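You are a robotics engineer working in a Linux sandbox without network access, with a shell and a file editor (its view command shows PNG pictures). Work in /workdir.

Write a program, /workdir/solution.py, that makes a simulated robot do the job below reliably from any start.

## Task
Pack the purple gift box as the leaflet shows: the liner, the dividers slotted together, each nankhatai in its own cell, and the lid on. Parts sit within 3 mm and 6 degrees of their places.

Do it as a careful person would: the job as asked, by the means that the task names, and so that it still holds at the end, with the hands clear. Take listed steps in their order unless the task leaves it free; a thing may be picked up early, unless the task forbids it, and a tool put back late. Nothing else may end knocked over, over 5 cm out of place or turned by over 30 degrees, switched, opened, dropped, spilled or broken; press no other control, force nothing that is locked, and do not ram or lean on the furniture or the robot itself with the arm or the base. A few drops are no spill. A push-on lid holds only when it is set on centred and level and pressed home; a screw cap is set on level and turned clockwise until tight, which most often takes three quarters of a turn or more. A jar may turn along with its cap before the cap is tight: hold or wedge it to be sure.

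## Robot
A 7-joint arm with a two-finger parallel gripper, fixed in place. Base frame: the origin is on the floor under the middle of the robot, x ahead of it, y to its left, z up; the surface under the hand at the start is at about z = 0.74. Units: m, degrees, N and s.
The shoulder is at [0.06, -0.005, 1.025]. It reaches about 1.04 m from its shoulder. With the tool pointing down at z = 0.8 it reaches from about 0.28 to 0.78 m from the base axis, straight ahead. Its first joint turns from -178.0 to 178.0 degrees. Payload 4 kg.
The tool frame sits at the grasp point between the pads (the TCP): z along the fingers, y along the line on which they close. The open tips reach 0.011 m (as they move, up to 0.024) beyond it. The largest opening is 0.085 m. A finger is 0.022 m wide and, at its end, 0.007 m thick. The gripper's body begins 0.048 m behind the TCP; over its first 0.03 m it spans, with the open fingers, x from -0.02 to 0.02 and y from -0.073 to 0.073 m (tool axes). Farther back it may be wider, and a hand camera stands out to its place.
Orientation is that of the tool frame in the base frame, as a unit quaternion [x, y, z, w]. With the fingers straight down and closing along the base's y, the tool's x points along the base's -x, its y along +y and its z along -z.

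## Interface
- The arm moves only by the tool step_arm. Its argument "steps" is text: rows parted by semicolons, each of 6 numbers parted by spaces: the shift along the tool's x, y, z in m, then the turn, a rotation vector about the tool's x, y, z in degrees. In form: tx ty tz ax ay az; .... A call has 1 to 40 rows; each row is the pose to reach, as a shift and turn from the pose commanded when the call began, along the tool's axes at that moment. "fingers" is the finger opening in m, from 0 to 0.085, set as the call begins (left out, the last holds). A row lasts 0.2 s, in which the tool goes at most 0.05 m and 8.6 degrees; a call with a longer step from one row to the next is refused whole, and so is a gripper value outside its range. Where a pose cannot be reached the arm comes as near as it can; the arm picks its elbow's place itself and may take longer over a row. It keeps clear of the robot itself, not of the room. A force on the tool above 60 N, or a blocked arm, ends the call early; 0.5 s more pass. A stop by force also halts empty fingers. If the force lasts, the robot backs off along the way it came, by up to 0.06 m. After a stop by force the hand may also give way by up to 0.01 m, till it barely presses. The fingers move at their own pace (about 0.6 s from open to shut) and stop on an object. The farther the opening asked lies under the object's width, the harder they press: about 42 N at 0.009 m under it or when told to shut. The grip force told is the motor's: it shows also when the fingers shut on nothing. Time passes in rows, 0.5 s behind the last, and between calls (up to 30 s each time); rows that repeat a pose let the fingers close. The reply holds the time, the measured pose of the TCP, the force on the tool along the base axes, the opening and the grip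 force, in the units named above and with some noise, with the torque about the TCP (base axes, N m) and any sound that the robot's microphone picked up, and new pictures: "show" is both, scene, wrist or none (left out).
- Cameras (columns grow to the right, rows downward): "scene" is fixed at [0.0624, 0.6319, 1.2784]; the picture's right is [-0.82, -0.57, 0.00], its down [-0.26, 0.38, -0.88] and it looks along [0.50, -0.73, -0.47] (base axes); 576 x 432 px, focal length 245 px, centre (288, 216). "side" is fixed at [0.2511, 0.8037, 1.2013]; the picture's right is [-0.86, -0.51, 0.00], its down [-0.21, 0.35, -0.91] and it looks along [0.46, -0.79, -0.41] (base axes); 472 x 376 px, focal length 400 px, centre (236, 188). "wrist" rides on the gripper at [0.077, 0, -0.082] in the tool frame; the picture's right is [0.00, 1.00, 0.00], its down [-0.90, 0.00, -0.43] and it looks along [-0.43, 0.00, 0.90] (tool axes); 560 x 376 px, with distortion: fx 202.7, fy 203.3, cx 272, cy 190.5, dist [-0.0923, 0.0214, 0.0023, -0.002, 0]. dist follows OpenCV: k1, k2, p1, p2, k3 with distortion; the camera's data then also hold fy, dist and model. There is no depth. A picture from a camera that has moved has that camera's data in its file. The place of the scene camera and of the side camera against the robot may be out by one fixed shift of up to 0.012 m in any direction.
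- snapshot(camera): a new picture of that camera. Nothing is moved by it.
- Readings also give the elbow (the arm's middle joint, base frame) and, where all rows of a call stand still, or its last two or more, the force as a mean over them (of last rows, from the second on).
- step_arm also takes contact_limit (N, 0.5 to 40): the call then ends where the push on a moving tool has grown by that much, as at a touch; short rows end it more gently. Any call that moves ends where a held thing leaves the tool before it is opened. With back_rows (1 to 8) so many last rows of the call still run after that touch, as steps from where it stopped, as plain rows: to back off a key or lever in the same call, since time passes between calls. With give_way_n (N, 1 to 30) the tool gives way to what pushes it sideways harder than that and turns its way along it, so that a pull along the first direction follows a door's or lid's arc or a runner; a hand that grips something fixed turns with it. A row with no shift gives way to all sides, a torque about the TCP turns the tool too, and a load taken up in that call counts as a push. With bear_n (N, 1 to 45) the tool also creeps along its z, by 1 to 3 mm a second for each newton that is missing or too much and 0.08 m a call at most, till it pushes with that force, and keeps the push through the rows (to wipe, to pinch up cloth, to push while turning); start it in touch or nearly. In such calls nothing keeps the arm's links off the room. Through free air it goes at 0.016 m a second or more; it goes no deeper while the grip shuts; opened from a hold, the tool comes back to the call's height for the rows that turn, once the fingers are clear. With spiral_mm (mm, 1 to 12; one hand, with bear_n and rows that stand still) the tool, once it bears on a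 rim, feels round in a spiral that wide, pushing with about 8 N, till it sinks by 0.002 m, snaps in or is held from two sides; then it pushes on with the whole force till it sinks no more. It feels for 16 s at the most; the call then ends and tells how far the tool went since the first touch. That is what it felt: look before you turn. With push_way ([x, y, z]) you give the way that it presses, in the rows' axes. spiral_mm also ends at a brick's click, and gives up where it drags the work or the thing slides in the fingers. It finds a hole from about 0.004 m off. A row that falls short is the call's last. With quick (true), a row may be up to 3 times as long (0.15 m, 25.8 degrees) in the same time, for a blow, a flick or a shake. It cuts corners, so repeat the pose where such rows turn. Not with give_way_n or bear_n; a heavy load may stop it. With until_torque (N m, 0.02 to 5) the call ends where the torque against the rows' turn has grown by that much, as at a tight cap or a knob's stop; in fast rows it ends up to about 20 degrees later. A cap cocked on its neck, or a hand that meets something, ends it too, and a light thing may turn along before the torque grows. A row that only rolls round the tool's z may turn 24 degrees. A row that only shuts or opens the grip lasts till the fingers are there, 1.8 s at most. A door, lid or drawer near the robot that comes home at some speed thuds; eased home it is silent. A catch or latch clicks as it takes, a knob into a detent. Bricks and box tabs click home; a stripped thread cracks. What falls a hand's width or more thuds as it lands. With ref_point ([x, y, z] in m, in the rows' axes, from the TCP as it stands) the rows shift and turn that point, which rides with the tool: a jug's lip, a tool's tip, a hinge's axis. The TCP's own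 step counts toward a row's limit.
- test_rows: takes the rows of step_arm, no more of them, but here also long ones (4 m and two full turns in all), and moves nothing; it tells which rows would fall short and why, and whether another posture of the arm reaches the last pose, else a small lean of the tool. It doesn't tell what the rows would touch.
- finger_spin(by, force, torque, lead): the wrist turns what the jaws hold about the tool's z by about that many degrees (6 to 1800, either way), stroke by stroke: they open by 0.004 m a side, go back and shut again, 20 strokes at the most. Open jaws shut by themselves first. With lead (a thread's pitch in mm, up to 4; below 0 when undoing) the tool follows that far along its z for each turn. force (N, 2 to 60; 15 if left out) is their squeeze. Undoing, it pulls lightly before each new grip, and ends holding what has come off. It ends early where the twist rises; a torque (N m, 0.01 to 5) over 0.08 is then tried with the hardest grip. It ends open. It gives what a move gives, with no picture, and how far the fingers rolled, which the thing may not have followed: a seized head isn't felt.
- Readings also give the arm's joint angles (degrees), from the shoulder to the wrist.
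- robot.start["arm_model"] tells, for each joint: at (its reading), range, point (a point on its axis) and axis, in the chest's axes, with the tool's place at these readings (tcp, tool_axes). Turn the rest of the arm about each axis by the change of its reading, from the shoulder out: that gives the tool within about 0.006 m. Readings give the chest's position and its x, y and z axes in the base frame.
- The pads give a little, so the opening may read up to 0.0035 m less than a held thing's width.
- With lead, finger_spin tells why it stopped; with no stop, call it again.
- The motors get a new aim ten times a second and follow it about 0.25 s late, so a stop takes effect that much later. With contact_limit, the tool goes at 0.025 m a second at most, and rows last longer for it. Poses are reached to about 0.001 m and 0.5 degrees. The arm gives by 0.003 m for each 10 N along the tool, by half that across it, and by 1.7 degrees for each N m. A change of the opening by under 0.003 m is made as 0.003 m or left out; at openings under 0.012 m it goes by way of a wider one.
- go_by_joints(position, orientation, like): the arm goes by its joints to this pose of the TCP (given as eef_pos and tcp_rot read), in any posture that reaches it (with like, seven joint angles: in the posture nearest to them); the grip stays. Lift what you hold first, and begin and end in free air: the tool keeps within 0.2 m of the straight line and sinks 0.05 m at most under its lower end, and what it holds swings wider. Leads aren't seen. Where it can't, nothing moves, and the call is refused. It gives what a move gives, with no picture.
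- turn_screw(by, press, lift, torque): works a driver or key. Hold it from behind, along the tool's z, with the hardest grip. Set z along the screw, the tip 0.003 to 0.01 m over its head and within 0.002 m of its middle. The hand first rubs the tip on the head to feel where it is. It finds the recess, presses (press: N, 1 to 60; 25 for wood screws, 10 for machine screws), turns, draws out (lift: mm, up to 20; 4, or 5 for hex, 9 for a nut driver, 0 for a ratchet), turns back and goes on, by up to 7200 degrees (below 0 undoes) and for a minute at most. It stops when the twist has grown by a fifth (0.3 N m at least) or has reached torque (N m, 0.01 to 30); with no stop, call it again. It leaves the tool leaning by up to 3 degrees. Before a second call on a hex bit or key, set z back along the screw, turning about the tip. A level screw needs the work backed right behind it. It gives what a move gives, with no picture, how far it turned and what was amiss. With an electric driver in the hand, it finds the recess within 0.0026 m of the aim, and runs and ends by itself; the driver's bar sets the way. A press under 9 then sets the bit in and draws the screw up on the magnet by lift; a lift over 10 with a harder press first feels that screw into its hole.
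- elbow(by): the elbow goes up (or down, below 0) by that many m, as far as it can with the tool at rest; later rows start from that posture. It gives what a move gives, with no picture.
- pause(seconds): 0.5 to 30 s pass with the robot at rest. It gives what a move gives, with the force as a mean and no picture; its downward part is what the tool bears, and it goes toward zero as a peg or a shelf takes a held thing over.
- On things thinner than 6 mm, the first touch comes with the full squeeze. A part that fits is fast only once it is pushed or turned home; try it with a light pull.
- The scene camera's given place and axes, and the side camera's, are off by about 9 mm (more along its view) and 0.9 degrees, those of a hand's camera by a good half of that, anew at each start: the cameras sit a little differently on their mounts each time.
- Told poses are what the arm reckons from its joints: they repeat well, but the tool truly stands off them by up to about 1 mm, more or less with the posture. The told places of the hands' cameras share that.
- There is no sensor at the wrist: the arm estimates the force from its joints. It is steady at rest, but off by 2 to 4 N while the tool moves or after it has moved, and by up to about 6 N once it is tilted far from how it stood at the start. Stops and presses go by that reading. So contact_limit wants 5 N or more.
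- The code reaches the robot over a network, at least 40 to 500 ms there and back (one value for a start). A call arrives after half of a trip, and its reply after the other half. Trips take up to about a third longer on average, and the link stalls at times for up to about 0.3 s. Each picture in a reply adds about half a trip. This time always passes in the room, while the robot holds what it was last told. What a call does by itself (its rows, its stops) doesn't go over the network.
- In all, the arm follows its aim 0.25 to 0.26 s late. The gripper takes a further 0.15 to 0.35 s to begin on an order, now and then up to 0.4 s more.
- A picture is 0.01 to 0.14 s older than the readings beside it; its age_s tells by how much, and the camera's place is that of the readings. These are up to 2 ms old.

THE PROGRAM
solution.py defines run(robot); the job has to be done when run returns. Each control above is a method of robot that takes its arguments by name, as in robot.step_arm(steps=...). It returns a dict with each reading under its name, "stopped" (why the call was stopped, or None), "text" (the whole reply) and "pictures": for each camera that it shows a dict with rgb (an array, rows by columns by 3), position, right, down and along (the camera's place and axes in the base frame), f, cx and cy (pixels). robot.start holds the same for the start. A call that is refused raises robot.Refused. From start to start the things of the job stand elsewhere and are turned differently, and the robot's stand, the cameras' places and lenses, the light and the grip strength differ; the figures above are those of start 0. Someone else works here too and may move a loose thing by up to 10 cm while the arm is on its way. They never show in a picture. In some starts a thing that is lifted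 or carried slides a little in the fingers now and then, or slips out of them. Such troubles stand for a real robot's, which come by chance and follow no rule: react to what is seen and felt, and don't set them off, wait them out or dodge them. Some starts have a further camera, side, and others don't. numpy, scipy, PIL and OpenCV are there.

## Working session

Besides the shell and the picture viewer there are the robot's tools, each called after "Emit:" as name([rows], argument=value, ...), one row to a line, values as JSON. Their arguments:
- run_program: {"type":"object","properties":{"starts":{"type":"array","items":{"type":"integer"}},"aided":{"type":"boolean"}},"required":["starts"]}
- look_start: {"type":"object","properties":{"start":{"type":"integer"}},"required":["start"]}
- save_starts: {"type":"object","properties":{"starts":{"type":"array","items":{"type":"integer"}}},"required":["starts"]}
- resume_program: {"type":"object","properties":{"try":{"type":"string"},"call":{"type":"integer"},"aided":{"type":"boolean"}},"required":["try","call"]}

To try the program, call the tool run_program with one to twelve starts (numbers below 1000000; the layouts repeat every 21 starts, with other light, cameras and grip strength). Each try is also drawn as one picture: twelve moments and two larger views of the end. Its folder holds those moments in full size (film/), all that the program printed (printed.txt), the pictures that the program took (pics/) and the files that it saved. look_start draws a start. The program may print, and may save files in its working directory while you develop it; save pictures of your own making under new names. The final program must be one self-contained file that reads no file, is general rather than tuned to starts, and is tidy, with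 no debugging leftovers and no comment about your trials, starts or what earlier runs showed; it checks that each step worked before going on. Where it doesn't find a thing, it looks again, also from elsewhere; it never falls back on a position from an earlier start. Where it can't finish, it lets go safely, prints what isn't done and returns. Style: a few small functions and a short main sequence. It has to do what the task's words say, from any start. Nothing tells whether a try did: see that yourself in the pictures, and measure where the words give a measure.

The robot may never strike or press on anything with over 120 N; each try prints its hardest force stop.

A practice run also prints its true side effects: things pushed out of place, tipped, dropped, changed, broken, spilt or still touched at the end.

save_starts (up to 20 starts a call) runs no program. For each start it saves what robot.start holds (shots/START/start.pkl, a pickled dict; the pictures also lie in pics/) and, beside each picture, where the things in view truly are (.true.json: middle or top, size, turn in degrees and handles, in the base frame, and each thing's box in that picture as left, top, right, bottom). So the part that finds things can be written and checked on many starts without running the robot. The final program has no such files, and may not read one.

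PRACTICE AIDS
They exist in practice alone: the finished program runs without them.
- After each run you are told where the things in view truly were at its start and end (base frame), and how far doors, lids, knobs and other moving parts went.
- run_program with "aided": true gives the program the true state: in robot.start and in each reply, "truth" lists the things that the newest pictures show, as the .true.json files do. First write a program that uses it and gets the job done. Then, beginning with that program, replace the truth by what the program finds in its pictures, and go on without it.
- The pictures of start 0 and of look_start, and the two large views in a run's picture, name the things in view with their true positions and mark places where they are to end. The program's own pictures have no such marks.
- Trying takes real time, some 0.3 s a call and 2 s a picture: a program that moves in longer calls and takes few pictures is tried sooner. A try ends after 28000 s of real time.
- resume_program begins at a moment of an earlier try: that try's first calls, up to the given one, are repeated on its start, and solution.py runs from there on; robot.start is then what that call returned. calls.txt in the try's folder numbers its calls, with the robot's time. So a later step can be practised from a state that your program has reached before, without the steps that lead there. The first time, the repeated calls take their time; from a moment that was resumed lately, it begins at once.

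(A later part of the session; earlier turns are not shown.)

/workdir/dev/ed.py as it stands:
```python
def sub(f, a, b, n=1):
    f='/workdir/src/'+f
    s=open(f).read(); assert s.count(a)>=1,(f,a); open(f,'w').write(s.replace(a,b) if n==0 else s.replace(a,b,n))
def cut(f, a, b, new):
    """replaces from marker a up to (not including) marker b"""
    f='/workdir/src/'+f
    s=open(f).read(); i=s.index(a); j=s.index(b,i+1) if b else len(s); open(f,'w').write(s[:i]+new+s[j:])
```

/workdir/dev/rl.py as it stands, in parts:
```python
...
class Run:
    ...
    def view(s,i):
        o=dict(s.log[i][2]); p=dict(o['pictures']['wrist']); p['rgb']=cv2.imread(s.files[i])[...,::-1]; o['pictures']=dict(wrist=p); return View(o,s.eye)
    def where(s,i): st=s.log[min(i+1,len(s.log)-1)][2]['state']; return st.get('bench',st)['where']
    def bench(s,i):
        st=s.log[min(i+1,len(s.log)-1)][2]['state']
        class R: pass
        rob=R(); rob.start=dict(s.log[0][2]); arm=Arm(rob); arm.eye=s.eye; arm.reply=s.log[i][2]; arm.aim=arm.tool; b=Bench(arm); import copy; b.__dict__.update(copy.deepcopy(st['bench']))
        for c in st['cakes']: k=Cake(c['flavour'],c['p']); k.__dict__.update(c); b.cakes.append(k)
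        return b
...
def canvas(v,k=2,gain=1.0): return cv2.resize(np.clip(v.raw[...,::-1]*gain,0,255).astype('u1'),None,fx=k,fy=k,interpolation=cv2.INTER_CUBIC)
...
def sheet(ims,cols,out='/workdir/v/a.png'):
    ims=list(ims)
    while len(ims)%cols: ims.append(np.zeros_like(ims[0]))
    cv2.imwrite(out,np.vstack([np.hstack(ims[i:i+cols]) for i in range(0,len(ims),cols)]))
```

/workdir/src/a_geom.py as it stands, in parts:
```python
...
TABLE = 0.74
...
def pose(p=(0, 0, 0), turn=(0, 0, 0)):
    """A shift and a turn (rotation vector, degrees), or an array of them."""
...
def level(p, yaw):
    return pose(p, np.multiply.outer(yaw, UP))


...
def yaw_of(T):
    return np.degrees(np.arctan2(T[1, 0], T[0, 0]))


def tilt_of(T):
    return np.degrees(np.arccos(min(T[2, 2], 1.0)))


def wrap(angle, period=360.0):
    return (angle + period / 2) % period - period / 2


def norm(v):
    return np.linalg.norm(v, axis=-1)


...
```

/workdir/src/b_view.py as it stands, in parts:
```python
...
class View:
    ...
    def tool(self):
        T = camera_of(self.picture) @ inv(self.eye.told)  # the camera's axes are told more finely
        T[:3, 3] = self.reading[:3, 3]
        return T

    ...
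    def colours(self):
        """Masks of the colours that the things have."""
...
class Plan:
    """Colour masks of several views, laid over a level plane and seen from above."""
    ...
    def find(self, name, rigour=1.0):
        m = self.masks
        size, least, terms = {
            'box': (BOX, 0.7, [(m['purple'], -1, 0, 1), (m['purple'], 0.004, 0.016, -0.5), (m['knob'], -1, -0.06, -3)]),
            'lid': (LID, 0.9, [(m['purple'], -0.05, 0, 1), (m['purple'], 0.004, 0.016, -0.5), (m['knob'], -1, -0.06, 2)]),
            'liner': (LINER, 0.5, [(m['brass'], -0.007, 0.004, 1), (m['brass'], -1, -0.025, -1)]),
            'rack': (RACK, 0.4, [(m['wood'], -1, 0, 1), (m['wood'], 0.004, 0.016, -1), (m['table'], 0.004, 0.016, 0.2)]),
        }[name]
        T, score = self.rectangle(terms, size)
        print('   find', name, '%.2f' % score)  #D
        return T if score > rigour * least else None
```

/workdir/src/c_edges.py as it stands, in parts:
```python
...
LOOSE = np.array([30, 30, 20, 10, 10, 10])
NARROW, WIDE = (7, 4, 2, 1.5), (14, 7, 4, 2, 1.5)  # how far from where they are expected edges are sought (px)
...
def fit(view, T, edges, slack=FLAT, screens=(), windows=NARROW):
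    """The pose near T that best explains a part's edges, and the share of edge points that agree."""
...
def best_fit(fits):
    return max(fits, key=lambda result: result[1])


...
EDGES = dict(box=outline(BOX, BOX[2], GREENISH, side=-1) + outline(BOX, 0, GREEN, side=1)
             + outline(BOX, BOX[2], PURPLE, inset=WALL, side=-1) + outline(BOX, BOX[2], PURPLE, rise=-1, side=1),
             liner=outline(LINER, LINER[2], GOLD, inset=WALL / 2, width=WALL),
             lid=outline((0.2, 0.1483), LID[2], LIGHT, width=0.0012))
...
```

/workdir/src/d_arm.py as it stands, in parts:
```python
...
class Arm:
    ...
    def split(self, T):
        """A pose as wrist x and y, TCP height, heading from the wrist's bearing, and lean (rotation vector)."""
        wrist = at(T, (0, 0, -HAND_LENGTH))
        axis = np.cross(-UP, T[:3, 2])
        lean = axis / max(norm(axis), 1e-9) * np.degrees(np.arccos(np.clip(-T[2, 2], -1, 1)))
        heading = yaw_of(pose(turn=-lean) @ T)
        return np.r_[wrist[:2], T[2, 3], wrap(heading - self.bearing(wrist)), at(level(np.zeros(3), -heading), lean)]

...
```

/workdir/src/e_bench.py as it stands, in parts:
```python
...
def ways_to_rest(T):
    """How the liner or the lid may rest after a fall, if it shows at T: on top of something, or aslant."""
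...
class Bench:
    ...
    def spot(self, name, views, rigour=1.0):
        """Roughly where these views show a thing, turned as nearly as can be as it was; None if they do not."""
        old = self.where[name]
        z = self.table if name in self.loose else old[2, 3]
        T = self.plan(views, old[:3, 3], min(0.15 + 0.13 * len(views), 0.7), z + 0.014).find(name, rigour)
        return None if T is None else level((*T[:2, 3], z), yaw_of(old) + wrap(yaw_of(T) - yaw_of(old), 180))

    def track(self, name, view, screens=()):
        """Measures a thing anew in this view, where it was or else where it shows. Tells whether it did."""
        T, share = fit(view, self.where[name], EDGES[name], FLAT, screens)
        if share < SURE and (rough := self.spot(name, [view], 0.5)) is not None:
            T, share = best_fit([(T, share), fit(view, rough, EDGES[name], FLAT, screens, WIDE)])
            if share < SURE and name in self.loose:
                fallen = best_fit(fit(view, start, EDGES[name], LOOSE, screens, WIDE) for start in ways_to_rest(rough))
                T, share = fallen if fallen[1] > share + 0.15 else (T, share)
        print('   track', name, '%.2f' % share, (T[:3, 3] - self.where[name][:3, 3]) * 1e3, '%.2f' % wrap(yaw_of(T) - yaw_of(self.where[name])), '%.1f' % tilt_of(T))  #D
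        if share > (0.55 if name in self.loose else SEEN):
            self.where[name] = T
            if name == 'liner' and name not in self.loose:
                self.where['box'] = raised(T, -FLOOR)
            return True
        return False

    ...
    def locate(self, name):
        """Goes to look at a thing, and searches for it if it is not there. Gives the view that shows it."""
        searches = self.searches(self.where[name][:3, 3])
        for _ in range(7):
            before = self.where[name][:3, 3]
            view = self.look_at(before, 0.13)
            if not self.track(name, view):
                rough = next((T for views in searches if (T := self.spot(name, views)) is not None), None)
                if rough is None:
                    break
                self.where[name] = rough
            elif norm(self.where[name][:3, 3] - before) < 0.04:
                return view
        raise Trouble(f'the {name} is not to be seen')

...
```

Emit:
run_program(starts=[201,202,203,204,205,206,207,208])

```text
start 201: the program ran to its end; ended at 535 s after 251 calls; force stops 0; side effects: none; picture: runs/053_start201/film.png
truly, at the start (base frame, m): gift box middle [0.716, 0.051, 0.748], turned -37.0 degrees; gold liner middle [0.777, -0.269, 0.752], turned -47.0 degrees; long divider middle [0.604, -0.03, 0.755], turned -45.0 degrees; long divider middle [0.585, -0.048, 0.755], turned -45.0 degrees; short divider middle [0.567, -0.066, 0.755], turned -45.0 degrees; short divider middle [0.549, -0.085, 0.755], turned -45.0 degrees; short divider middle [0.53, -0.103, 0.755], turned -45.0 degrees; pistachio nankhatai middle [0.309, 0.111, 0.754], turned -108.0 degrees; pistachio nankhatai middle [0.586, 0.536, 0.754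], turned -36.0 degrees; pistachio nankhatai middle [0.26, 0.195, 0.754], turned 138.0 degrees; pistachio nankhatai middle [0.506, 0.32, 0.758], turned 43.0 degrees; rose nankhatai middle [0.361, 0.066, 0.754], turned 131.0 degrees; rose nankhatai middle [0.454, 0.185, 0.758], turned -45.0 degrees; rose nankhatai middle [0.379, 0.143, 0.758], turned -128.0 degrees; rose nankhatai middle [0.55, 0.281, 0.758], turned -45.0 degrees; cocoa nankhatai middle [0.455, 0.088, 0.758], turned -45.0 degrees
truly, at the end (base frame, m): gift box middle [0.716, 0.051, 0.748], turned -37.0 degrees; gold liner middle [0.716, 0.051, 0.756], turned -37.0 degrees; long divider middle [0.604, -0.03, 0.755], turned -45.0 degrees; long divider middle [0.585, -0.048, 0.755], turned -45.0 degrees; short divider middle [0.567, -0.066, 0.755], turned -45.0 degrees; short divider middle [0.549, -0.085, 0.755], turned -45.0 degrees; short divider middle [0.53, -0.103, 0.755], turned -45.0 degrees; pistachio nankhatai middle [0.309, 0.111, 0.754], turned -108.0 degrees; pistachio nankhatai middle [0.586, 0.536, 0.754], turned -36.0 degrees; pistachio nankhatai middle [0.26, 0.195, 0.754], turned 138.0 degrees; pistachio nankhatai middle [0.506, 0.32, 0.758], turned 43.0 degrees; rose nankhatai middle [0.361, 0.066, 0.754], turned 131.0 degrees; rose nankhatai middle [0.454, 0.185, 0.758], turned -45.0 degrees; rose nankhatai middle [0.379, 0.143, 0.758], turned -128.0 degrees; rose nankhatai middle [0.548, 0.282, 0.758], turned -45.0 degrees; cocoa nankhatai middle [0.455, 0.088, 0.758], turned -45.0 degrees

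start 202: the program ran to its end; ended at 511 s after 234 calls; force stops 0; side effects: none; picture: runs/053_start202/film.png
truly, at the start (base frame, m): gift box middle [0.686, 0.068, 0.748], turned -50.0 degrees; gold liner middle [0.762, -0.251, 0.752], turned -36.0 degrees; long divider middle [0.604, -0.03, 0.755], turned -45.0 degrees; long divider middle [0.585, -0.048, 0.755], turned -45.0 degrees; short divider middle [0.567, -0.066, 0.755], turned -45.0 degrees; short divider middle [0.549, -0.085, 0.755], turned -45.0 degrees; short divider middle [0.53, -0.103, 0.755], turned -45.0 degrees; pistachio nankhatai middle [0.6, 0.25, 0.758], turned -126.0 degrees; pistachio nankhatai middle [0.598, 0.473, 0.754], turned -22.0 degrees; pistachio nankhatai middle [0.554, 0.178, 0.758], turned 31.0 degrees; pistachio nankhatai middle [0.47, 0.31, 0.758], turned -150.0 degrees; rose nankhatai middle [0.259, 0.338, 0.754], turned -156.0 degrees; rose nankhatai middle [0.454, 0.185, 0.758], turned -45.0 degrees; rose nankhatai middle [0.502, 0.233, 0.758], turned -45.0 degrees; rose nankhatai middle [0.558, 0.401, 0.754], turned 151.0 degrees; cocoa nankhatai middle [0.301, 0.262, 0.754], turned 35.0 degrees
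truly, at the end (base frame, m): gift box middle [0.686, 0.068, 0.748], turned -50.0 degrees; gold liner middle [0.686, 0.068, 0.756], turned -50.0 degrees; long divider middle [0.604, -0.029, 0.755], turned -45.0 degrees; long divider middle [0.585, -0.048, 0.755], turned -45.0 degrees; short divider middle [0.567, -0.066, 0.755], turned -45.0 degrees; short divider middle [0.549, -0.085, 0.755], turned -45.0 degrees; short divider middle [0.53, -0.103, 0.755], turned -45.0 degrees; pistachio nankhatai middle [0.6, 0.25, 0.758], turned -126.0 degrees; pistachio nankhatai middle [0.598, 0.473, 0.754], turned -22.0 degrees; pistachio nankhatai middle [0.548, 0.181, 0.758], turned 29.0 degrees; pistachio nankhatai middle [0.47, 0.31, 0.758], turned -150.0 degrees; rose nankhatai middle [0.259, 0.338, 0.754], turned -156.0 degrees; rose nankhatai middle [0.454, 0.185, 0.758], turned -45.0 degrees; rose nankhatai middle [0.502, 0.233, 0.758], turned -45.0 degrees; rose nankhatai middle [0.558, 0.401, 0.754], turned 151.0 degrees; cocoa nankhatai middle [0.301, 0.262, 0.754], turned 35.0 degrees

start 203: the program ran to its end; ended at 514 s after 240 calls; force stops 0; side effects: none; picture: runs/053_start203/film.png
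truly, at the start (base frame, m): gift box middle [0.767, -0.005, 0.748], turned -47.0 degrees; gold liner middle [0.854, -0.344, 0.752], turned -47.0 degrees; long divider middle [0.694, -0.12, 0.755], turned -46.0 degrees; long divider middle [0.675, -0.139, 0.755], turned -46.0 degrees; short divider middle [0.656, -0.157, 0.755], turned -46.0 degrees; short divider middle [0.638, -0.175, 0.755], turned -46.0 degrees; short divider middle [0.619, -0.193, 0.755], turned -46.0 degrees; pistachio nankhatai middle [0.396, 0.231, 0.754], turned 119.0 degrees; pistachio nankhatai middle [0.489, -0.057, 0.754], turned 75.0 degrees; pistachio nankhatai middle [0.398, 0.025, 0.754], turned -158.0 degrees; pistachio nankhatai middle [0.537, 0.252, 0.758], turned -31.0 degrees; rose nankhatai middle [0.426, 0.122, 0.758], turned 75.0 degrees; rose nankhatai middle [0.525, 0.115, 0.758], turned -45.0 degrees; rose nankhatai middle [0.352, 0.167, 0.754], turned -74.0 degrees; rose nankhatai middle [0.621, 0.211, 0.758], turned -45.0 degrees; cocoa nankhatai middle [0.549, 0.03, 0.758], turned -122.0 degrees
truly, at the end (base frame, m): gift box middle [0.767, -0.006, 0.748], turned -47.0 degrees; gold liner middle [0.767, -0.006, 0.756], turned -47.0 degrees; long divider middle [0.694, -0.12, 0.755], turned -46.0 degrees; long divider middle [0.675, -0.139, 0.755], turned -46.0 degrees; short divider middle [0.656, -0.157, 0.755], turned -46.0 degrees; short divider middle [0.638, -0.175, 0.755], turned -46.0 degrees; short divider middle [0.619, -0.193, 0.755], turned -46.0 degrees; pistachio nankhatai middle [0.396, 0.231, 0.754], turned 119.0 degrees; pistachio nankhatai middle [0.489, -0.057, 0.754], turned 75.0 degrees; pistachio nankhatai middle [0.398, 0.025, 0.754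], turned -158.0 degrees; pistachio nankhatai middle [0.537, 0.252, 0.758], turned -31.0 degrees; rose nankhatai middle [0.426, 0.122, 0.758], turned 75.0 degrees; rose nankhatai middle [0.525, 0.115, 0.758], turned -45.0 degrees; rose nankhatai middle [0.352, 0.167, 0.754], turned -74.0 degrees; rose nankhatai middle [0.621, 0.211, 0.758], turned -45.0 degrees; cocoa nankhatai middle [0.549, 0.03, 0.758], turned -122.0 degrees

start 204: the program ran to its end; ended at 331 s after 151 calls; force stops 0; side effects: none; picture: runs/053_start204/film.png
truly, at the start (base frame, m): gift box middle [0.7, -0.093, 0.748], turned -93.0 degrees; gold liner middle [0.507, -0.402, 0.752], turned -87.0 degrees; long divider middle [0.556, -0.113, 0.755], turned -93.0 degrees; long divider middle [0.53, -0.112, 0.755], turned -93.0 degrees; short divider middle [0.504, -0.11, 0.755], turned -93.0 degrees; short divider middle [0.478, -0.109, 0.755], turned -93.0 degrees; short divider middle [0.452, -0.107, 0.755], turned -93.0 degrees; pistachio nankhatai middle [0.519, 0.323, 0.754], turned 88.0 degrees; pistachio nankhatai middle [0.653, 0.221, 0.758], turned -75.0 degrees; pistachio nankhatai middle [0.811, 0.262, 0.754], turned 70.0 degrees; pistachio nankhatai middle [0.618, 0.337, 0.754], turned 137.0 degrees; rose nankhatai middle [0.536, 0.079, 0.758], turned 105.0 degrees; rose nankhatai middle [0.602, 0.16, 0.758], turned -90.0 degrees; rose nankhatai middle [0.45, 0.079, 0.754], turned 76.0 degrees; rose nankhatai middle [0.738, 0.16, 0.758], turned -90.0 degrees; cocoa nankhatai middle [0.446, 0.175, 0.754], turned -173.0 degrees
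truly, at the end (base frame, m): gift box middle [0.7, -0.093, 0.748], turned -93.0 degrees; gold liner middle [0.7, -0.093, 0.756], turned -93.0 degrees; long divider middle [0.556, -0.113, 0.755], turned -93.0 degrees; long divider middle [0.53, -0.112, 0.755], turned -93.0 degrees; short divider middle [0.504, -0.11, 0.755], turned -93.0 degrees; short divider middle [0.478, -0.109, 0.755], turned -93.0 degrees; short divider middle [0.452, -0.107, 0.755], turned -93.0 degrees; pistachio nankhatai middle [0.519, 0.323, 0.754], turned 88.0 degrees; pistachio nankhatai middle [0.653, 0.221, 0.758], turned -75.0 degrees; pistachio nankhatai middle [0.811, 0.262, 0.754], turned 70.0 degrees; pistachio nankhatai middle [0.618, 0.337, 0.754], turned 137.0 degrees; rose nankhatai middle [0.536, 0.079, 0.758], turned 105.0 degrees; rose nankhatai middle [0.602, 0.16, 0.758], turned -90.0 degrees; rose nankhatai middle [0.45, 0.079, 0.754], turned 76.0 degrees; rose nankhatai middle [0.738, 0.16, 0.758], turned -90.0 degrees; cocoa nankhatai middle [0.446, 0.175, 0.754], turned -173.0 degrees

start 205: the program ran to its end; ended at 418 s after 167 calls; force stops 0; side effects: none; picture: runs/053_start205/film.png
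truly, at the start (base frame, m): gift box middle [0.695, -0.11, 0.748], turned -98.0 degrees; gold liner middle [0.515, -0.4, 0.752], turned -90.0 degrees; long divider middle [0.556, -0.098, 0.755], turned -90.0 degrees; long divider middle [0.53, -0.098, 0.755], turned -90.0 degrees; short divider middle [0.504, -0.098, 0.755], turned -90.0 degrees; short divider middle [0.478, -0.098, 0.755], turned -90.0 degrees; short divider middle [0.452, -0.098, 0.755], turned -90.0 degrees; pistachio nankhatai middle [0.534, 0.23, 0.758], turned -90.0 degrees; pistachio nankhatai middle [0.58, 0.091, 0.758], turned 153.0 degrees; pistachio nankhatai middle [0.67, 0.23, 0.758], turned -90.0 degrees; pistachio nankhatai middle [0.75, 0.145, 0.758], turned -43.0 degrees; rose nankhatai middle [0.534, 0.16, 0.758], turned -90.0 degrees; rose nankhatai middle [0.602, 0.16, 0.758], turned -90.0 degrees; rose nankhatai middle [0.735, 0.237, 0.758], turned 127.0 degrees; rose nankhatai middle [0.448, 0.151, 0.754], turned -21.0 degrees; cocoa nankhatai middle [0.674, 0.115, 0.758], turned -81.0 degrees
truly, at the end (base frame, m): gift box middle [0.695, -0.11, 0.748], turned -98.0 degrees; gold liner middle [0.695, -0.11, 0.756], turned -98.0 degrees; long divider middle [0.556, -0.098, 0.755], turned -90.0 degrees; long divider middle [0.53, -0.098, 0.755], turned -90.0 degrees; short divider middle [0.504, -0.098, 0.755], turned -90.0 degrees; short divider middle [0.478, -0.098, 0.755], turned -90.0 degrees; short divider middle [0.452, -0.098, 0.755], turned -90.0 degrees; pistachio nankhatai middle [0.534, 0.23, 0.758], turned -90.0 degrees; pistachio nankhatai middle [0.58, 0.091, 0.758], turned 153.0 degrees; pistachio nankhatai middle [0.67, 0.23, 0.758], turned -90.0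 degrees; pistachio nankhatai middle [0.75, 0.145, 0.758], turned -43.0 degrees; rose nankhatai middle [0.534, 0.16, 0.758], turned -90.0 degrees; rose nankhatai middle [0.602, 0.16, 0.758], turned -90.0 degrees; rose nankhatai middle [0.735, 0.237, 0.758], turned 127.0 degrees; rose nankhatai middle [0.448, 0.151, 0.754], turned -21.0 degrees; cocoa nankhatai middle [0.674, 0.115, 0.758], turned -81.0 degrees

start 206: the program ran to its end; ended at 422 s after 174 calls; force stops 0; side effects: none; picture: runs/053_start206/film.png
truly, at the start (base frame, m): gift box middle [0.638, 0.032, 0.748], turned -101.0 degrees; gold liner middle [0.471, -0.233, 0.752], turned -98.0 degrees; long divider middle [0.502, 0.051, 0.755], turned -87.0 degrees; long divider middle [0.476, 0.05, 0.755], turned -87.0 degrees; short divider middle [0.45, 0.048, 0.755], turned -87.0 degrees; short divider middle [0.424, 0.047, 0.755], turned -87.0 degrees; short divider middle [0.398, 0.045, 0.755], turned -87.0 degrees; pistachio nankhatai middle [0.484, 0.38, 0.758], turned -90.0 degrees; pistachio nankhatai middle [0.561, 0.535, 0.754], turned -81.0 degrees; pistachio nankhatai middle [0.484, 0.491, 0.754], turned 120.0 degrees; pistachio nankhatai middle [0.483, 0.24, 0.758], turned -174.0 degrees; rose nankhatai middle [0.484, 0.31, 0.758], turned -90.0 degrees; rose nankhatai middle [0.552, 0.31, 0.758], turned -90.0 degrees; rose nankhatai middle [0.609, 0.351, 0.758], turned -4.0 degrees; rose nankhatai middle [0.691, 0.251, 0.758], turned -179.0 degrees; cocoa nankhatai middle [0.393, 0.251, 0.754], turned -115.0 degrees
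truly, at the end (base frame, m): gift box middle [0.638, 0.032, 0.748], turned -101.0 degrees; gold liner middle [0.638, 0.032, 0.756], turned -101.0 degrees; long divider middle [0.502, 0.052, 0.755], turned -87.0 degrees; long divider middle [0.476, 0.05, 0.755], turned -87.0 degrees; short divider middle [0.45, 0.048, 0.755], turned -87.0 degrees; short divider middle [0.424, 0.047, 0.755], turned -87.0 degrees; short divider middle [0.398, 0.045, 0.755], turned -87.0 degrees; pistachio nankhatai middle [0.484, 0.38, 0.758], turned -90.0 degrees; pistachio nankhatai middle [0.561, 0.535, 0.754], turned -81.0 degrees; pistachio nankhatai middle [0.484, 0.491, 0.754], turned 120.0 degrees; pistachio nankhatai middle [0.483, 0.24, 0.758], turned -174.0 degrees; rose nankhatai middle [0.484, 0.31, 0.758], turned -90.0 degrees; rose nankhatai middle [0.552, 0.31, 0.758], turned -90.0 degrees; rose nankhatai middle [0.609, 0.351, 0.758], turned -4.0 degrees; rose nankhatai middle [0.691, 0.251, 0.758], turned -179.0 degrees; cocoa nankhatai middle [0.393, 0.251, 0.754], turned -115.0 degrees

start 207: the program ran to its end; ended at 463 s after 230 calls; force stops 0; side effects: none; picture: runs/053_start207/film.png
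truly, at the start (base frame, m): gift box middle [0.707, 0.073, 0.748], turned -42.0 degrees; gold liner middle [0.764, -0.235, 0.752], turned -40.0 degrees; long divider middle [0.618, -0.046, 0.755], turned -45.0 degrees; long divider middle [0.6, -0.065, 0.755], turned -45.0 degrees; short divider middle [0.581, -0.083, 0.755], turned -45.0 degrees; short divider middle [0.563, -0.101, 0.755], turned -45.0 degrees; short divider middle [0.544, -0.12, 0.755], turned -45.0 degrees; pistachio nankhatai middle [0.438, -0.009, 0.754], turned -55.0 degrees; pistachio nankhatai middle [0.404, 0.235, 0.758], turned -45.0 degrees; pistachio nankhatai middle [0.453, 0.283, 0.758], turned -45.0 degrees; pistachio nankhatai middle [0.293, 0.317, 0.754], turned 157.0 degrees; rose nankhatai middle [0.406, 0.137, 0.758], turned -45.0 degrees; rose nankhatai middle [0.454, 0.185, 0.758], turned -45.0 degrees; rose nankhatai middle [0.313, 0.103, 0.754], turned 165.0 degrees; rose nankhatai middle [0.489, 0.342, 0.758], turned -6.0 degrees; cocoa nankhatai middle [0.465, 0.074, 0.758], turned 158.0 degrees
truly, at the end (base frame, m): gift box middle [0.707, 0.073, 0.748], turned -42.0 degrees; gold liner middle [0.707, 0.074, 0.756], turned -42.0 degrees; long divider middle [0.618, -0.046, 0.755], turned -45.0 degrees; long divider middle [0.6, -0.065, 0.755], turned -45.0 degrees; short divider middle [0.581, -0.083, 0.755], turned -45.0 degrees; short divider middle [0.563, -0.101, 0.755], turned -45.0 degrees; short divider middle [0.544, -0.12, 0.755], turned -45.0 degrees; pistachio nankhatai middle [0.438, -0.009, 0.754], turned -55.0 degrees; pistachio nankhatai middle [0.404, 0.235, 0.758], turned -45.0 degrees; pistachio nankhatai middle [0.453, 0.283, 0.758], turned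 -45.0 degrees; pistachio nankhatai middle [0.293, 0.317, 0.754], turned 157.0 degrees; rose nankhatai middle [0.406, 0.137, 0.758], turned -45.0 degrees; rose nankhatai middle [0.454, 0.185, 0.758], turned -45.0 degrees; rose nankhatai middle [0.313, 0.103, 0.754], turned 165.0 degrees; rose nankhatai middle [0.489, 0.342, 0.758], turned -6.0 degrees; cocoa nankhatai middle [0.465, 0.074, 0.758], turned 158.0 degrees

start 208: the program ran to its end; ended at 376 s after 159 calls; force stops 0; side effects: none; picture: runs/053_start208/film.png
truly, at the start (base frame, m): gift box middle [0.658, -0.17, 0.748], turned -93.0 degrees; gold liner middle [0.454, -0.404, 0.752], turned -92.0 degrees; long divider middle [0.506, -0.148, 0.755], turned -90.0 degrees; long divider middle [0.48, -0.148, 0.755], turned -90.0 degrees; short divider middle [0.454, -0.148, 0.755], turned -90.0 degrees; short divider middle [0.428, -0.148, 0.755], turned -90.0 degrees; short divider middle [0.402, -0.148, 0.755], turned -90.0 degrees; pistachio nankhatai middle [0.383, 0.202, 0.754], turned 39.0 degrees; pistachio nankhatai middle [0.669, 0.197, 0.758], turned 162.0 degrees; pistachio nankhatai middle [0.405, 0.044, 0.754], turned -13.0 degrees; pistachio nankhatai middle [0.404, 0.111, 0.754], turned -166.0 degrees; rose nankhatai middle [0.608, 0.166, 0.758], turned -87.0 degrees; rose nankhatai middle [0.552, 0.11, 0.758], turned -90.0 degrees; rose nankhatai middle [0.62, 0.11, 0.758], turned -90.0 degrees; rose nankhatai middle [0.688, 0.11, 0.758], turned -90.0 degrees; cocoa nankhatai middle [0.569, 0.334, 0.754], turned -26.0 degrees
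truly, at the end (base frame, m): gift box middle [0.658, -0.169, 0.748], turned -93.0 degrees; gold liner middle [0.658, -0.17, 0.756], turned -93.0 degrees; long divider middle [0.506, -0.148, 0.755], turned -90.0 degrees; long divider middle [0.48, -0.148, 0.755], turned -90.0 degrees; short divider middle [0.454, -0.148, 0.755], turned -90.0 degrees; short divider middle [0.428, -0.148, 0.755], turned -90.0 degrees; short divider middle [0.402, -0.148, 0.755], turned -90.0 degrees; pistachio nankhatai middle [0.383, 0.202, 0.754], turned 39.0 degrees; pistachio nankhatai middle [0.669, 0.197, 0.758], turned 162.0 degrees; pistachio nankhatai middle [0.405, 0.044, 0.754], turned -13.0 degrees; pistachio nankhatai middle [0.404, 0.111, 0.754], turned -166.0 degrees; rose nankhatai middle [0.608, 0.166, 0.758], turned -87.0 degrees; rose nankhatai middle [0.552, 0.11, 0.758], turned -90.0 degrees; rose nankhatai middle [0.62, 0.11, 0.758], turned -90.0 degrees; rose nankhatai middle [0.688, 0.11, 0.758], turned -90.0 degrees; cocoa nankhatai middle [0.569, 0.334, 0.754], turned -26.0 degrees
```

```bash
cd /workdir && for d in runs/053_*; do echo "# $d drops $(grep -c DROP $d/notes.txt) $(grep '== lid' $d/notes.txt)"; grep "TROUBLE\|STOP\|Stopped\|CRASH" $d/notes.txt | grep -v purpose | cut -c1-190 | head -6; grep "true?" $d/notes.txt | tail -1;  done; grep -h "track l" runs/053_*/notes.txt | awk '$4<0.75' | wc -l;  grep -h "track l" runs/053_*/notes.txt | wc -l
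```

```text
# runs/053_start201 drops 11 [122] == lid
[156]    STOP stopped in row 4: the held thing left the tool; the commanded pose is now the measured one |  [-0.8, -1.4, 0.1] [0.613 0.242 0.374]
[156] TROUBLE lid: it slipped out of the fingers
[167]    STOP None |  [-2.1, -0.6, -0.7] [-53.272   5.877  33.719]
[167] TROUBLE lid: the arm stopped short: out of reach
[193]    STOP None |  [-0.3, -1.9, -0.6] [-53.246   7.338  33.689]
[193] TROUBLE lid: the arm stopped short: out of reach
[249]    true? 1.00 [-0.6   -0.712  0.606] [-0.016  0.006  0.023]
# runs/053_start202 drops 11 [125] == lid
[160]    STOP None |  [-0.2, -1.2, -1.3] [-57.238   9.852  33.607]
[160] TROUBLE lid: the arm stopped short: out of reach
[184]    STOP None |  [-0.4, -1.9, -2.0] [-58.99    9.75   33.426]
[184] TROUBLE lid: the arm stopped short: out of reach
[209]    STOP None |  [-1.8, -0.2, -2.5] [-58.916   9.114  33.136]
[209] TROUBLE lid: the arm stopped short: out of reach
[232]    true? 1.00 [ 0.295 -0.508  0.898] [ 0.051  0.017 -0.093]
# runs/053_start203 drops 8 [118] == lid
[41]    STOP None |  [-1.9, 2.7, -1.5] [-9.961  5.029 15.076]
[41] TROUBLE liner: the arm stopped short: out of reach
[67]    STOP None |  [-1.1, 0.6, -1.0] [-9.316  4.424 16.461]
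[67] TROUBLE liner: the arm stopped short: out of reach
[94]    STOP None |  [-1.9, 1.7, -1.2] [-10.251   4.319  15.791]
[94] TROUBLE liner: the arm stopped short: out of reach
[238]    true? 1.00 [-0.48  -0.312  0.556] [ 0.089 -0.052 -0.042]
# runs/053_start204 drops 8 [120] == lid
[149] Stopped, as the lid is not to be seen. Not done: lid
[120]    true? 1.00 [0.062 0.034 0.208] [-0.049  0.105 -0.023]
# runs/053_start205 drops 9 [117] == lid
[165] Stopped, as the lid is not to be seen. Not done: lid
[134]    true? 0.03 [ 1.546  5.984 12.89 ] [ 0.996 -4.431  2.183]
# runs/053_start206 drops 9 [120] == lid
[139]    STOP stopped in row 4: the held thing left the tool; the commanded pose is now the measured one |  [0.3, -0.4, 0.8] [ 0.324  0.086 -0.101]
[139] TROUBLE lid: it slipped out of the fingers
[172] Stopped, as the lid is not to be seen. Not done: lid
[143]    true? 0.35 [-5.262 -7.705 -1.756] [-11.194   2.51   -0.034]
# runs/053_start207 drops 11 [121] == lid
[157]    STOP None |  [1.4, 0.9, -1.5] [-53.039   8.094  33.898]
[157] TROUBLE lid: the arm stopped short: out of reach
[181]    STOP None |  [0.4, 0.7, -2.0] [-54.507   8.53   36.987]
[181] TROUBLE lid: the arm stopped short: out of reach
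[206]    STOP None |  [-0.5, 0.8, -1.3] [-54.418   8.395  37.026]
[206] TROUBLE lid: the arm stopped short: out of reach
[228]    true? 1.00 [-0.095 -1.271  0.715] [-0.039  0.066  0.285]
# runs/053_start208 drops 9 [116] == lid
[157] Stopped, as the lid is not to be seen. Not done: lid
[128]    true? 0.00 [ 0.    -1.27   0.172] [0.001 0.002 0.008]
32
270
```

```bash
cd /workdir && for n in 204 205 206 208; do echo "# $n"; tac runs/053_start$n/notes.txt | sed '/DROP/q' | tac | cut -c1-100 | head -9; done; python3 -c "
exec(open('dev/rl.py').read())
ims=[]
for n in (204,205,206,208):
    r=Run(f'053_start{n}'); L=open(r.d+'/notes.txt').read().splitlines(); c=[int(l.split()[0][1:-1]) for l in L if 'DROP' in l][-1]
    cs=[k for k in sorted(r.files) if k>c][:4]
    for k in (cs[0],cs[1],cs[3]):
        im=canvas(r.view(k),1); cv2.putText(im,f'{n}:{k}',(4,14),0,0.5,(0,0,255),1); ims.append(im)
sheet(ims,3)"
```

```text
# 204
[128] DROP 9 15
[128] TROUBLE lid: dropped on purpose
[132]    find lid 0.15
[132]    track lid 0.00 [ 2.858  0.201 -0.   ] 2.27 0.0
[133]    find lid 0.20
[136]    find lid 1.04
[137]    find lid 1.15
[137]    track lid 0.03 [-10.909  -8.023  -0.   ] 85.00 0.0
[142]    find lid 1.03
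# 205
[142] DROP 4 8
[142] TROUBLE lid: dropped on purpose
[146]    find lid 0.91
[146]    track lid 0.38 [-43.017 171.493 -37.04 ] -83.11 18.4
[147]    find lid 0.90
[148]    find lid 1.12
[148]    track lid 0.03 [-1.292 -1.668 -0.   ] -0.09 0.0
[152]    find lid 0.95
[153]    find lid 1.15
# 206
[151] DROP 8 12
[151] TROUBLE lid: dropped on purpose
[155]    find lid 0.41
[155]    track lid 0.00 [-1.811 -9.705 -1.257] -7.95 7.3
[156]    find lid 0.52
[159]    find lid 1.00
[160]    find lid 1.12
[160]    track lid 0.05 [14.16 13.67  0.  ] -65.39 0.0
[165]    find lid 0.96
# 208
[136] DROP 11 13
[136] TROUBLE lid: dropped on purpose
[140]    find lid 0.32
[140]    track lid 0.00 [0.538 8.399 0.618] -0.16 4.2
[141]    find lid 0.52
[144]    find lid 1.00
[145]    find lid 1.13
[145]    track lid 0.40 [-24.125 -19.034  43.772] 80.99 5.2
[150]    find lid 0.99
```

View /workdir/v/a.png

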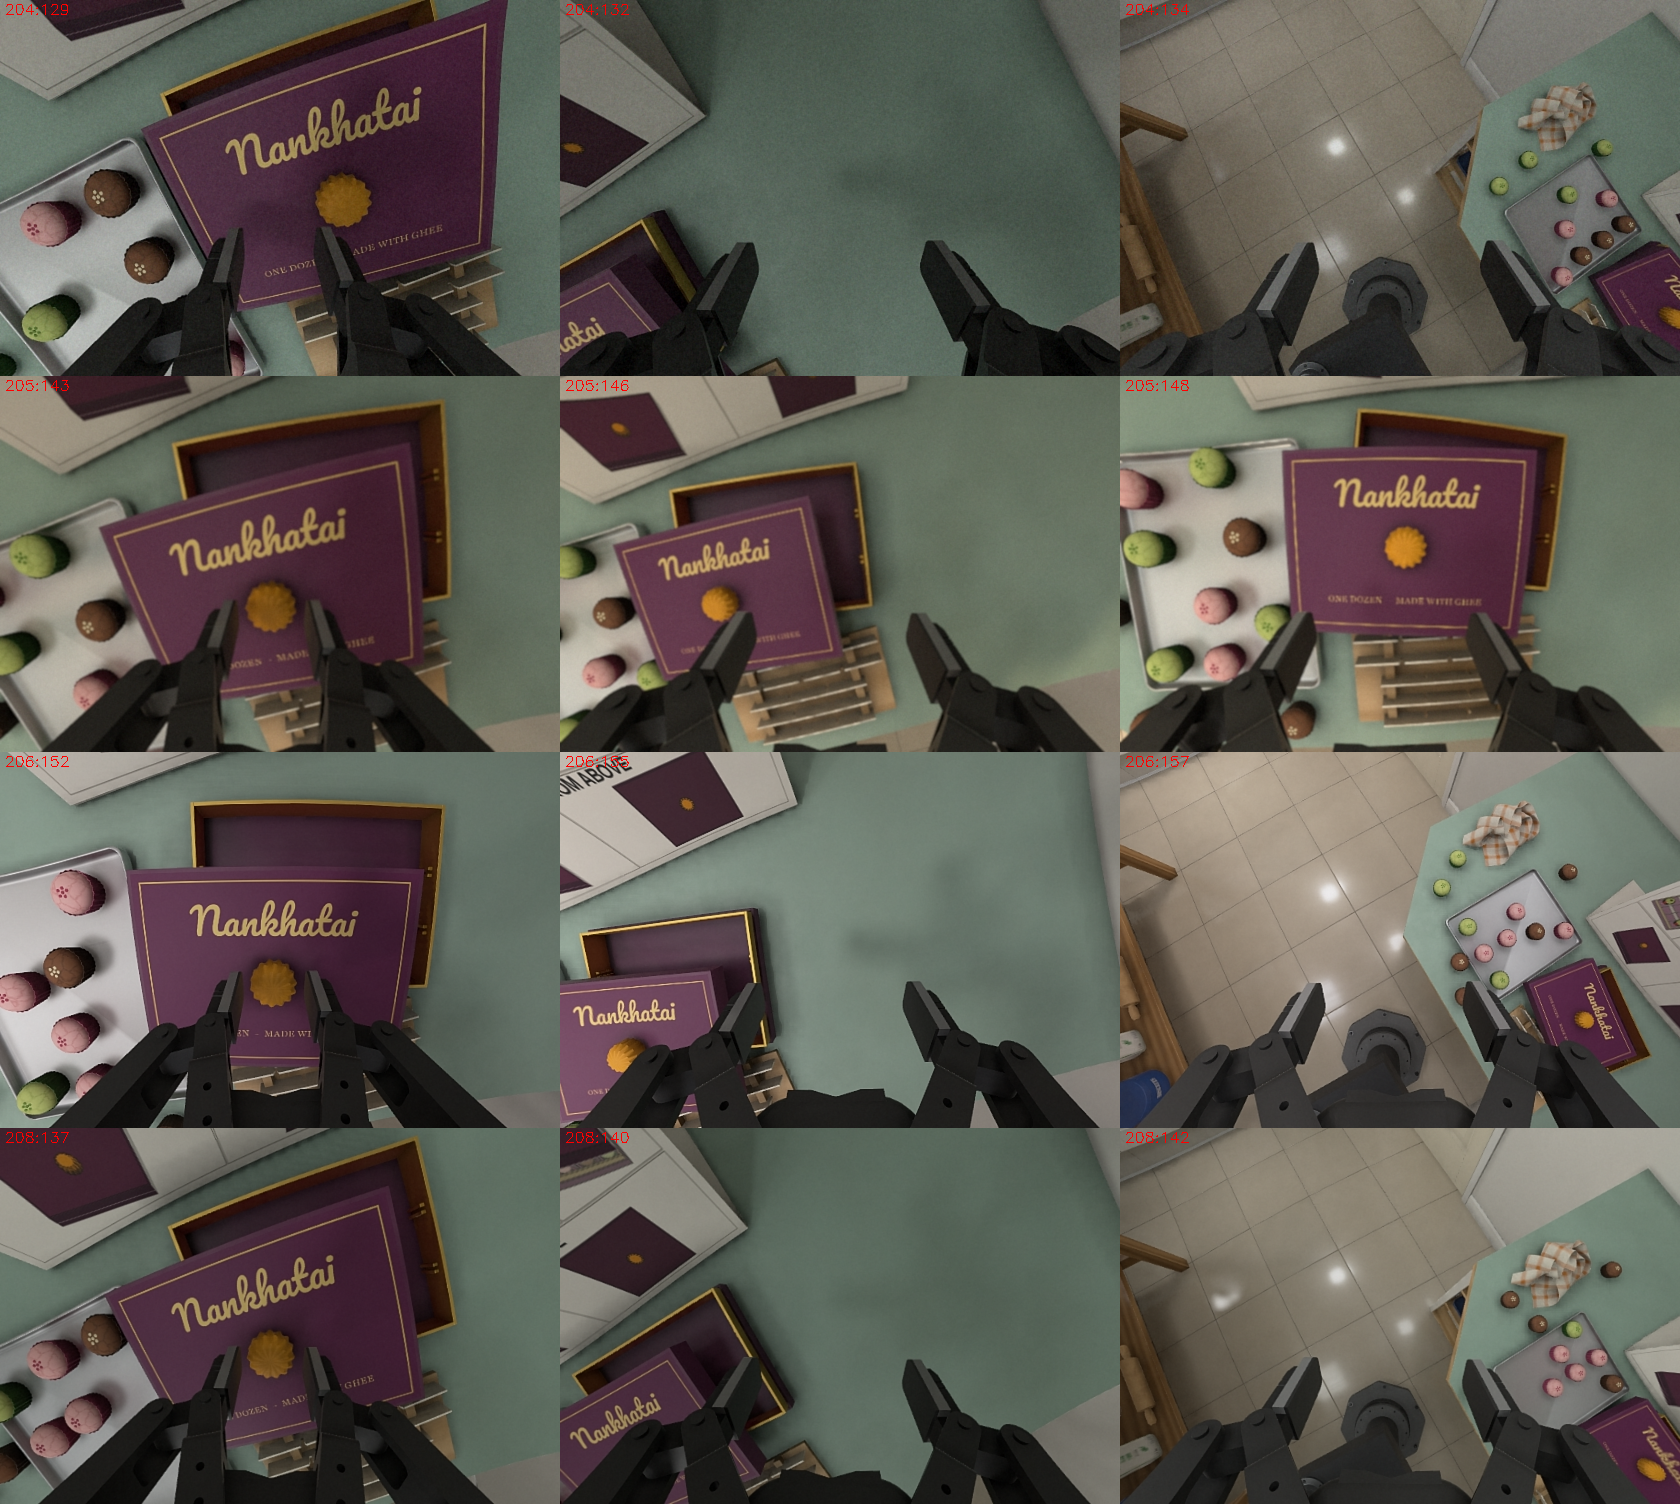

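```bash
cd /workdir && cat > dev/lid1.py <<'E'
exec(open('/workdir/dev/rl.py').read())
import builtins,time
_p=print
def print(*a): pass
cases=[]
for d in sorted(glob.glob('/workdir/runs/053*')+glob.glob('/workdir/runs/032*')+['/workdir/runs/052_start352']):
    r=Run(d.split('/')[-1]); L=open(d+'/notes.txt').read().splitlines(); on=False; seen=0
    for l in L:
        t=l.split(); c=int(t[0][1:-1])
        if 'TROUBLE lid' in l: on=True; seen=0
        if t[1]=='grip': on=False
        if on and t[1]=='find' and t[2]=='lid' and float(t[3])>0.85 and c in r.files and r.view(c).tool[2,3]<0.93 and seen<2: cases.append((r,c)); seen+=1
out=[]
for r,c in cases:
    v=r.view(c); b=r.bench(c-2); b.where['lid']=level(r.where(c-2)['lid'][:3,3],yaw_of(r.where(c-2)['lid'])); home=r.where(9+3)['lid']
    rough=b.spot('lid',[v],0.5); t0=time.time()
    m=cv2.erode(v.colours()['knob'].astype('u1'),np.ones((5,5))); n,lab,st,cen=cv2.connectedComponentsWithStats(m); k=1+st[1:,4].argmax()
    best=(None,0)
    for z in (0,0.015,0.03):
        P=Plan([v],rough[:3,3],0.1,TABLE+z+0.04,0.002); w=P.masks['knob']; p=(P.points*w[...,None]).sum((0,1))/w.sum()
        for dy in (-15,0,15):
            for tilt in ((0,0),(8,0),(-8,0),(0,8),(0,-8)):
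                T=level(p,yaw_of(home)+dy)@pose(turn=(*tilt,0))@pose((0,0,-0.04))
                f=fit(v,T,EDGES['lid'],LOOSE,(),WIDE); best=best_fit([best,f])
    T=best[0]; out.append((r.d.split('/')[-1],c,T,best[1]))
    _p(r.d[14:],c,'share %.2f'%best[1],'z %.0f tilt %.0f'%((T[2,3]-TABLE)*1e3,tilt_of(T)),'yaw vs home %.0f'%wrap(yaw_of(T)-yaw_of(home),180),'rough off',((rough-T)[:2,3]*1e3).round(),'%.0f'%wrap(yaw_of(rough)-yaw_of(T),180),'%.1fs'%(time.time()-t0))
pickle.dump(out,open('/workdir/dev/lids.pkl','wb'))
E
OMP_NUM_THREADS=1 python3 dev/lid1.py
```

```text
032_start126 60 share 1.00 z 20 tilt 8 yaw vs home 3 rough off [ 7. -2.] -6 6.7s
032_start126 73 share 1.00 z 23 tilt 9 yaw vs home 4 rough off [12. -4.] -1 5.6s
032_start126 85 share 1.00 z 23 tilt 9 yaw vs home 4 rough off [15. -6.] 2 5.5s
032_start127 51 share 1.00 z 21 tilt 9 yaw vs home 4 rough off [-5.  1.] -1 6.7s
032_start127 64 share 1.00 z 24 tilt 10 yaw vs home 6 rough off [ 5. -4.] -6 6.0s
032_start127 77 share 1.00 z 22 tilt 3 yaw vs home 7 rough off [12.  0.] -1 7.8s
032_start129 86 share 1.00 z 25 tilt 6 yaw vs home -4 rough off [  8. -16.] 4 7.5s
032_start129 98 share 1.00 z 16 tilt 0 yaw vs home -2 rough off [10. -1.] 2 5.2s
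032_start131 45 share 1.00 z 0 tilt 0 yaw vs home 1 rough off [-2. -2.] 2 6.4s
032_start131 58 share 1.00 z 18 tilt 8 yaw vs home 2 rough off [15.  0.] 1 6.2s
032_start131 71 share 1.00 z 16 tilt 0 yaw vs home 4 rough off [13.  5.] 2 5.3s
032_start133 79 share 1.00 z 17 tilt 7 yaw vs home -1 rough off [ 9. -4.] -2 6.9s
032_start133 91 share 1.00 z 20 tilt 9 yaw vs home -2 rough off [ 7. -4.] -1 5.4s
032_start133 104 share 1.00 z 16 tilt 0 yaw vs home -2 rough off [7. 1.] -1 6.0s
032_start136 50 share 1.00 z 16 tilt 7 yaw vs home -1 rough off [ 7. -6.] -5 5.2s
032_start136 63 share 1.00 z 22 tilt 4 yaw vs home 2 rough off [10.  6.] 1 6.1s
032_start136 75 share 1.00 z 22 tilt 3 yaw vs home 2 rough off [ 9. -7.] 1 5.0s
052_start352 339 share 1.00 z 21 tilt 9 yaw vs home -5 rough off [ 7. -7.] 8 6.3s
053_start201 139 share 1.00 z 25 tilt 10 yaw vs home 4 rough off [  6. -14.] -4 5.5s
053_start201 150 share 1.00 z 27 tilt 10 yaw vs home 4 rough off [  2. -13.] -1 6.8s
053_start201 185 share 1.00 z 25 tilt 10 yaw vs home 5 rough off [  7. -15.] -5 5.5s
053_start201 212 share 1.00 z 24 tilt 10 yaw vs home 6 rough off [-8. -5.] -3 6.1s
053_start202 153 share 1.00 z 28 tilt 6 yaw vs home -5 rough off [ 14. -20.] -1 6.1s
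053_start202 177 share 1.00 z 29 tilt 0 yaw vs home -5 rough off [-4.  9.] 8 5.3s
053_start202 202 share 1.00 z 31 tilt 2 yaw vs home -5 rough off [-2. 10.] 8 6.6s
053_start203 124 share 1.00 z 0 tilt 0 yaw vs home 1 rough off [ 3. -0.] -1 5.5s
053_start203 142 share 1.00 z 18 tilt 8 yaw vs home -4 rough off [ 8. -1.] -2 5.5s
053_start203 159 share 1.00 z 25 tilt 6 yaw vs home -3 rough off [-4. -3.] 3 4.8s
053_start203 184 share 1.00 z 25 tilt 5 yaw vs home -2 rough off [-17.   2.] 2 6.5sTraceback (most recent call last):
  File "/workdir/dev/lid1.py", line 20, in <module>
    P=Plan([v],rough[:3,3],0.1,TABLE+z+0.04,0.002); w=P.masks['knob']; p=(P.points*w[...,None]).sum((0,1))/w.sum()
               ~~~~~^^^^^^
TypeError: 'NoneType' object is not subscriptable
```

```bash
cd /workdir && cat > /tmp/e.py <<'E'
exec(open('/workdir/dev/ed.py').read())
sub('b_view.py',"""        print('   find', name, '%.2f' % score)  #D
""","""        print('   find', name, '%.2f' % score)  #D
        if name == 'lid' and (knob := (m['knob'] > 0.5) & (norm((self.points - T[:3, 3])[..., :2]) < 0.06)).any():
            T[:2, 3] = np.median(self.points[knob], 0)[:2]
""")
sub('e_bench.py',"""                fallen = best_fit(fit(view, start, EDGES[name], LOOSE, screens, WIDE) for start in ways_to_rest(rough))
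""","""                starts = [*ways_to_rest(rough), *ways_to_rest(level(rough[:3, 3], yaw_of(self.where[name])))]
                fallen = best_fit(fit(view, start, EDGES[name], LOOSE, screens, WIDE) for start in starts)
""")
sub('e_bench.py',"""                self.where[name] = rough
""","""                self.where[name] = level(rough[:3, 3], yaw_of(self.where[name]))
""")
E
python3 /tmp/e.py; cat > dev/lid2.py <<'E'
exec(open('/workdir/dev/rl.py').read())
import builtins,time
_p=print
def print(*a): pass
cases=[]
for d in sorted(glob.glob('/workdir/runs/053*')+glob.glob('/workdir/runs/032*')+['/workdir/runs/052_start352']):
    r=Run(d.split('/')[-1]); L=open(d+'/notes.txt').read().splitlines(); on=False; seen=0
    for l in L:
        t=l.split(); c=int(t[0][1:-1])
        if 'TROUBLE lid' in l: on=True; seen=0
        if t[1]=='grip': on=False
        if on and t[1]=='find' and t[2]=='lid' and float(t[3])>0.85 and c in r.files and r.view(c).tool[2,3]<0.93 and seen<2: cases.append((r,c)); seen+=1
for r,c in cases:
    v=r.view(c); b=r.bench(c-1); home=r.where(9+3)['lid']; b.where['lid']=level(r.where(c-1)['lid'][:3,3],yaw_of(home)); b.where['lid'][2,3]=b.table
    rough=b.spot('lid',[v],0.5); t0=time.time(); ok=b.track('lid',v); T=b.where['lid']; sh=fit(v,T,EDGES['lid'],LOOSE)[1]
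    if sh<0.97 or r.d[-3:]>'203':_p(r.d[14:],c,ok,'share %.2f'%sh,'z %.0f tilt %.0f'%((T[2,3]-TABLE)*1e3,tilt_of(T)),'yaw vs home %.0f'%wrap(yaw_of(T)-yaw_of(home),180),'rough off',((rough-T)[:2,3]*1e3).round(),'%.0f'%wrap(yaw_of(rough)-yaw_of(T),180),'%.1fs'%(time.time()-t0))
_p(len(cases))
E
OMP_NUM_THREADS=1 python3 dev/lid2.py
```

```text
032_start126 60 False share 0.02 z 0 tilt 0 yaw vs home 0 rough off [-16. 168.] -3 6.0s
032_start131 58 False share 0.00 z -0 tilt 0 yaw vs home 0 rough off [ 28. 168.] 3 6.4s
032_start136 63 False share 0.00 z 0 tilt 0 yaw vs home 0 rough off [ -4. 212.] 3 4.9s
052_start352 339 True share 1.00 z 21 tilt 9 yaw vs home -5 rough off [-1. -3.] 8 6.6s
053_start204 137 True share 1.00 z 26 tilt 11 yaw vs home -5 rough off [-10.   5.] 80 6.1s
053_start204 143 True share 1.00 z 26 tilt 11 yaw vs home -5 rough off [-10.   4.] 80 5.2s
053_start205 134 True share 1.00 z 25 tilt 6 yaw vs home -6 rough off [-10.   1.] 12 6.0s
053_start205 146 True share 1.00 z 25 tilt 5 yaw vs home -4 rough off [-5. 33.] -68 5.1s
053_start205 148 True share 1.00 z 25 tilt 5 yaw vs home -4 rough off [-1. -3.] 85 6.3s
053_start206 132 True share 1.00 z 15 tilt 7 yaw vs home -2 rough off [-1.  3.] -4 4.8s
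053_start206 160 True share 1.00 z 27 tilt 2 yaw vs home -11 rough off [-3. -1.] -64 6.7s
053_start206 166 True share 1.00 z 27 tilt 2 yaw vs home -11 rough off [-3.  2.] -64 4.9s
053_start207 138 True share 1.00 z 27 tilt 6 yaw vs home 0 rough off [-4. -2.] -0 6.0s
053_start207 150 True share 1.00 z 25 tilt 5 yaw vs home 2 rough off [-10.   4.] -2 4.3s
053_start208 128 True share 1.00 z 7 tilt 4 yaw vs home -1 rough off [ 1. -0.] -2 5.8s
053_start208 145 True share 1.00 z 25 tilt 5 yaw vs home -1 rough off [-7. -0.] 85 5.0s
053_start208 151 True share 1.00 z 24 tilt 5 yaw vs home -1 rough off [-6.  3.] 85 6.5s
42
```

```bash
cd /workdir && cat > /tmp/e.py <<'E'
exec(open('/workdir/dev/ed.py').read())
sub('b_view.py',"""        if name == 'lid' and (knob := (m['knob'] > 0.5) & (norm((self.points - T[:3, 3])[..., :2]) < 0.06)).any():
            T[:2, 3] = np.median(self.points[knob], 0)[:2]
""","")
E
python3 /tmp/e.py; OMP_NUM_THREADS=1 python3 dev/lid2.py
```

```text
052_start352 339 True share 1.00 z 21 tilt 9 yaw vs home -5 rough off [  7. -11.] 8 4.4s
053_start204 137 True share 1.00 z 26 tilt 11 yaw vs home -5 rough off [ 6. -7.] 80 5.2s
053_start204 143 True share 1.00 z 26 tilt 11 yaw vs home -5 rough off [ 6. -8.] 80 5.7s
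053_start205 134 True share 1.00 z 25 tilt 6 yaw vs home -6 rough off [-2. -7.] 12 4.3s
053_start205 146 True share 1.00 z 25 tilt 5 yaw vs home -4 rough off [-1. 29.] -68 5.5s
053_start205 148 True share 1.00 z 25 tilt 5 yaw vs home -4 rough off [11.  1.] 85 5.0s
053_start206 132 True share 1.00 z 15 tilt 7 yaw vs home -2 rough off [7. 1.] -4 5.5s
053_start206 160 False share 0.55 z 0 tilt 0 yaw vs home 0 rough off [16.  8.] -75 5.5s
053_start206 166 True share 0.54 z 21 tilt 23 yaw vs home -5 rough off [12. 13.] -70 6.4s
053_start207 138 True share 1.00 z 27 tilt 6 yaw vs home 0 rough off [-4. -6.] -0 4.4s
053_start207 150 True share 1.00 z 25 tilt 5 yaw vs home 2 rough off [-10.  -0.] -2 4.8s
053_start208 128 True share 1.00 z 7 tilt 4 yaw vs home -1 rough off [ 5. -4.] -2 4.1s
053_start208 145 True share 1.00 z 25 tilt 5 yaw vs home -1 rough off [5. 4.] 85 6.0s
053_start208 151 True share 1.00 z 24 tilt 5 yaw vs home -1 rough off [ 6. -1.] 85 4.7s
42
```

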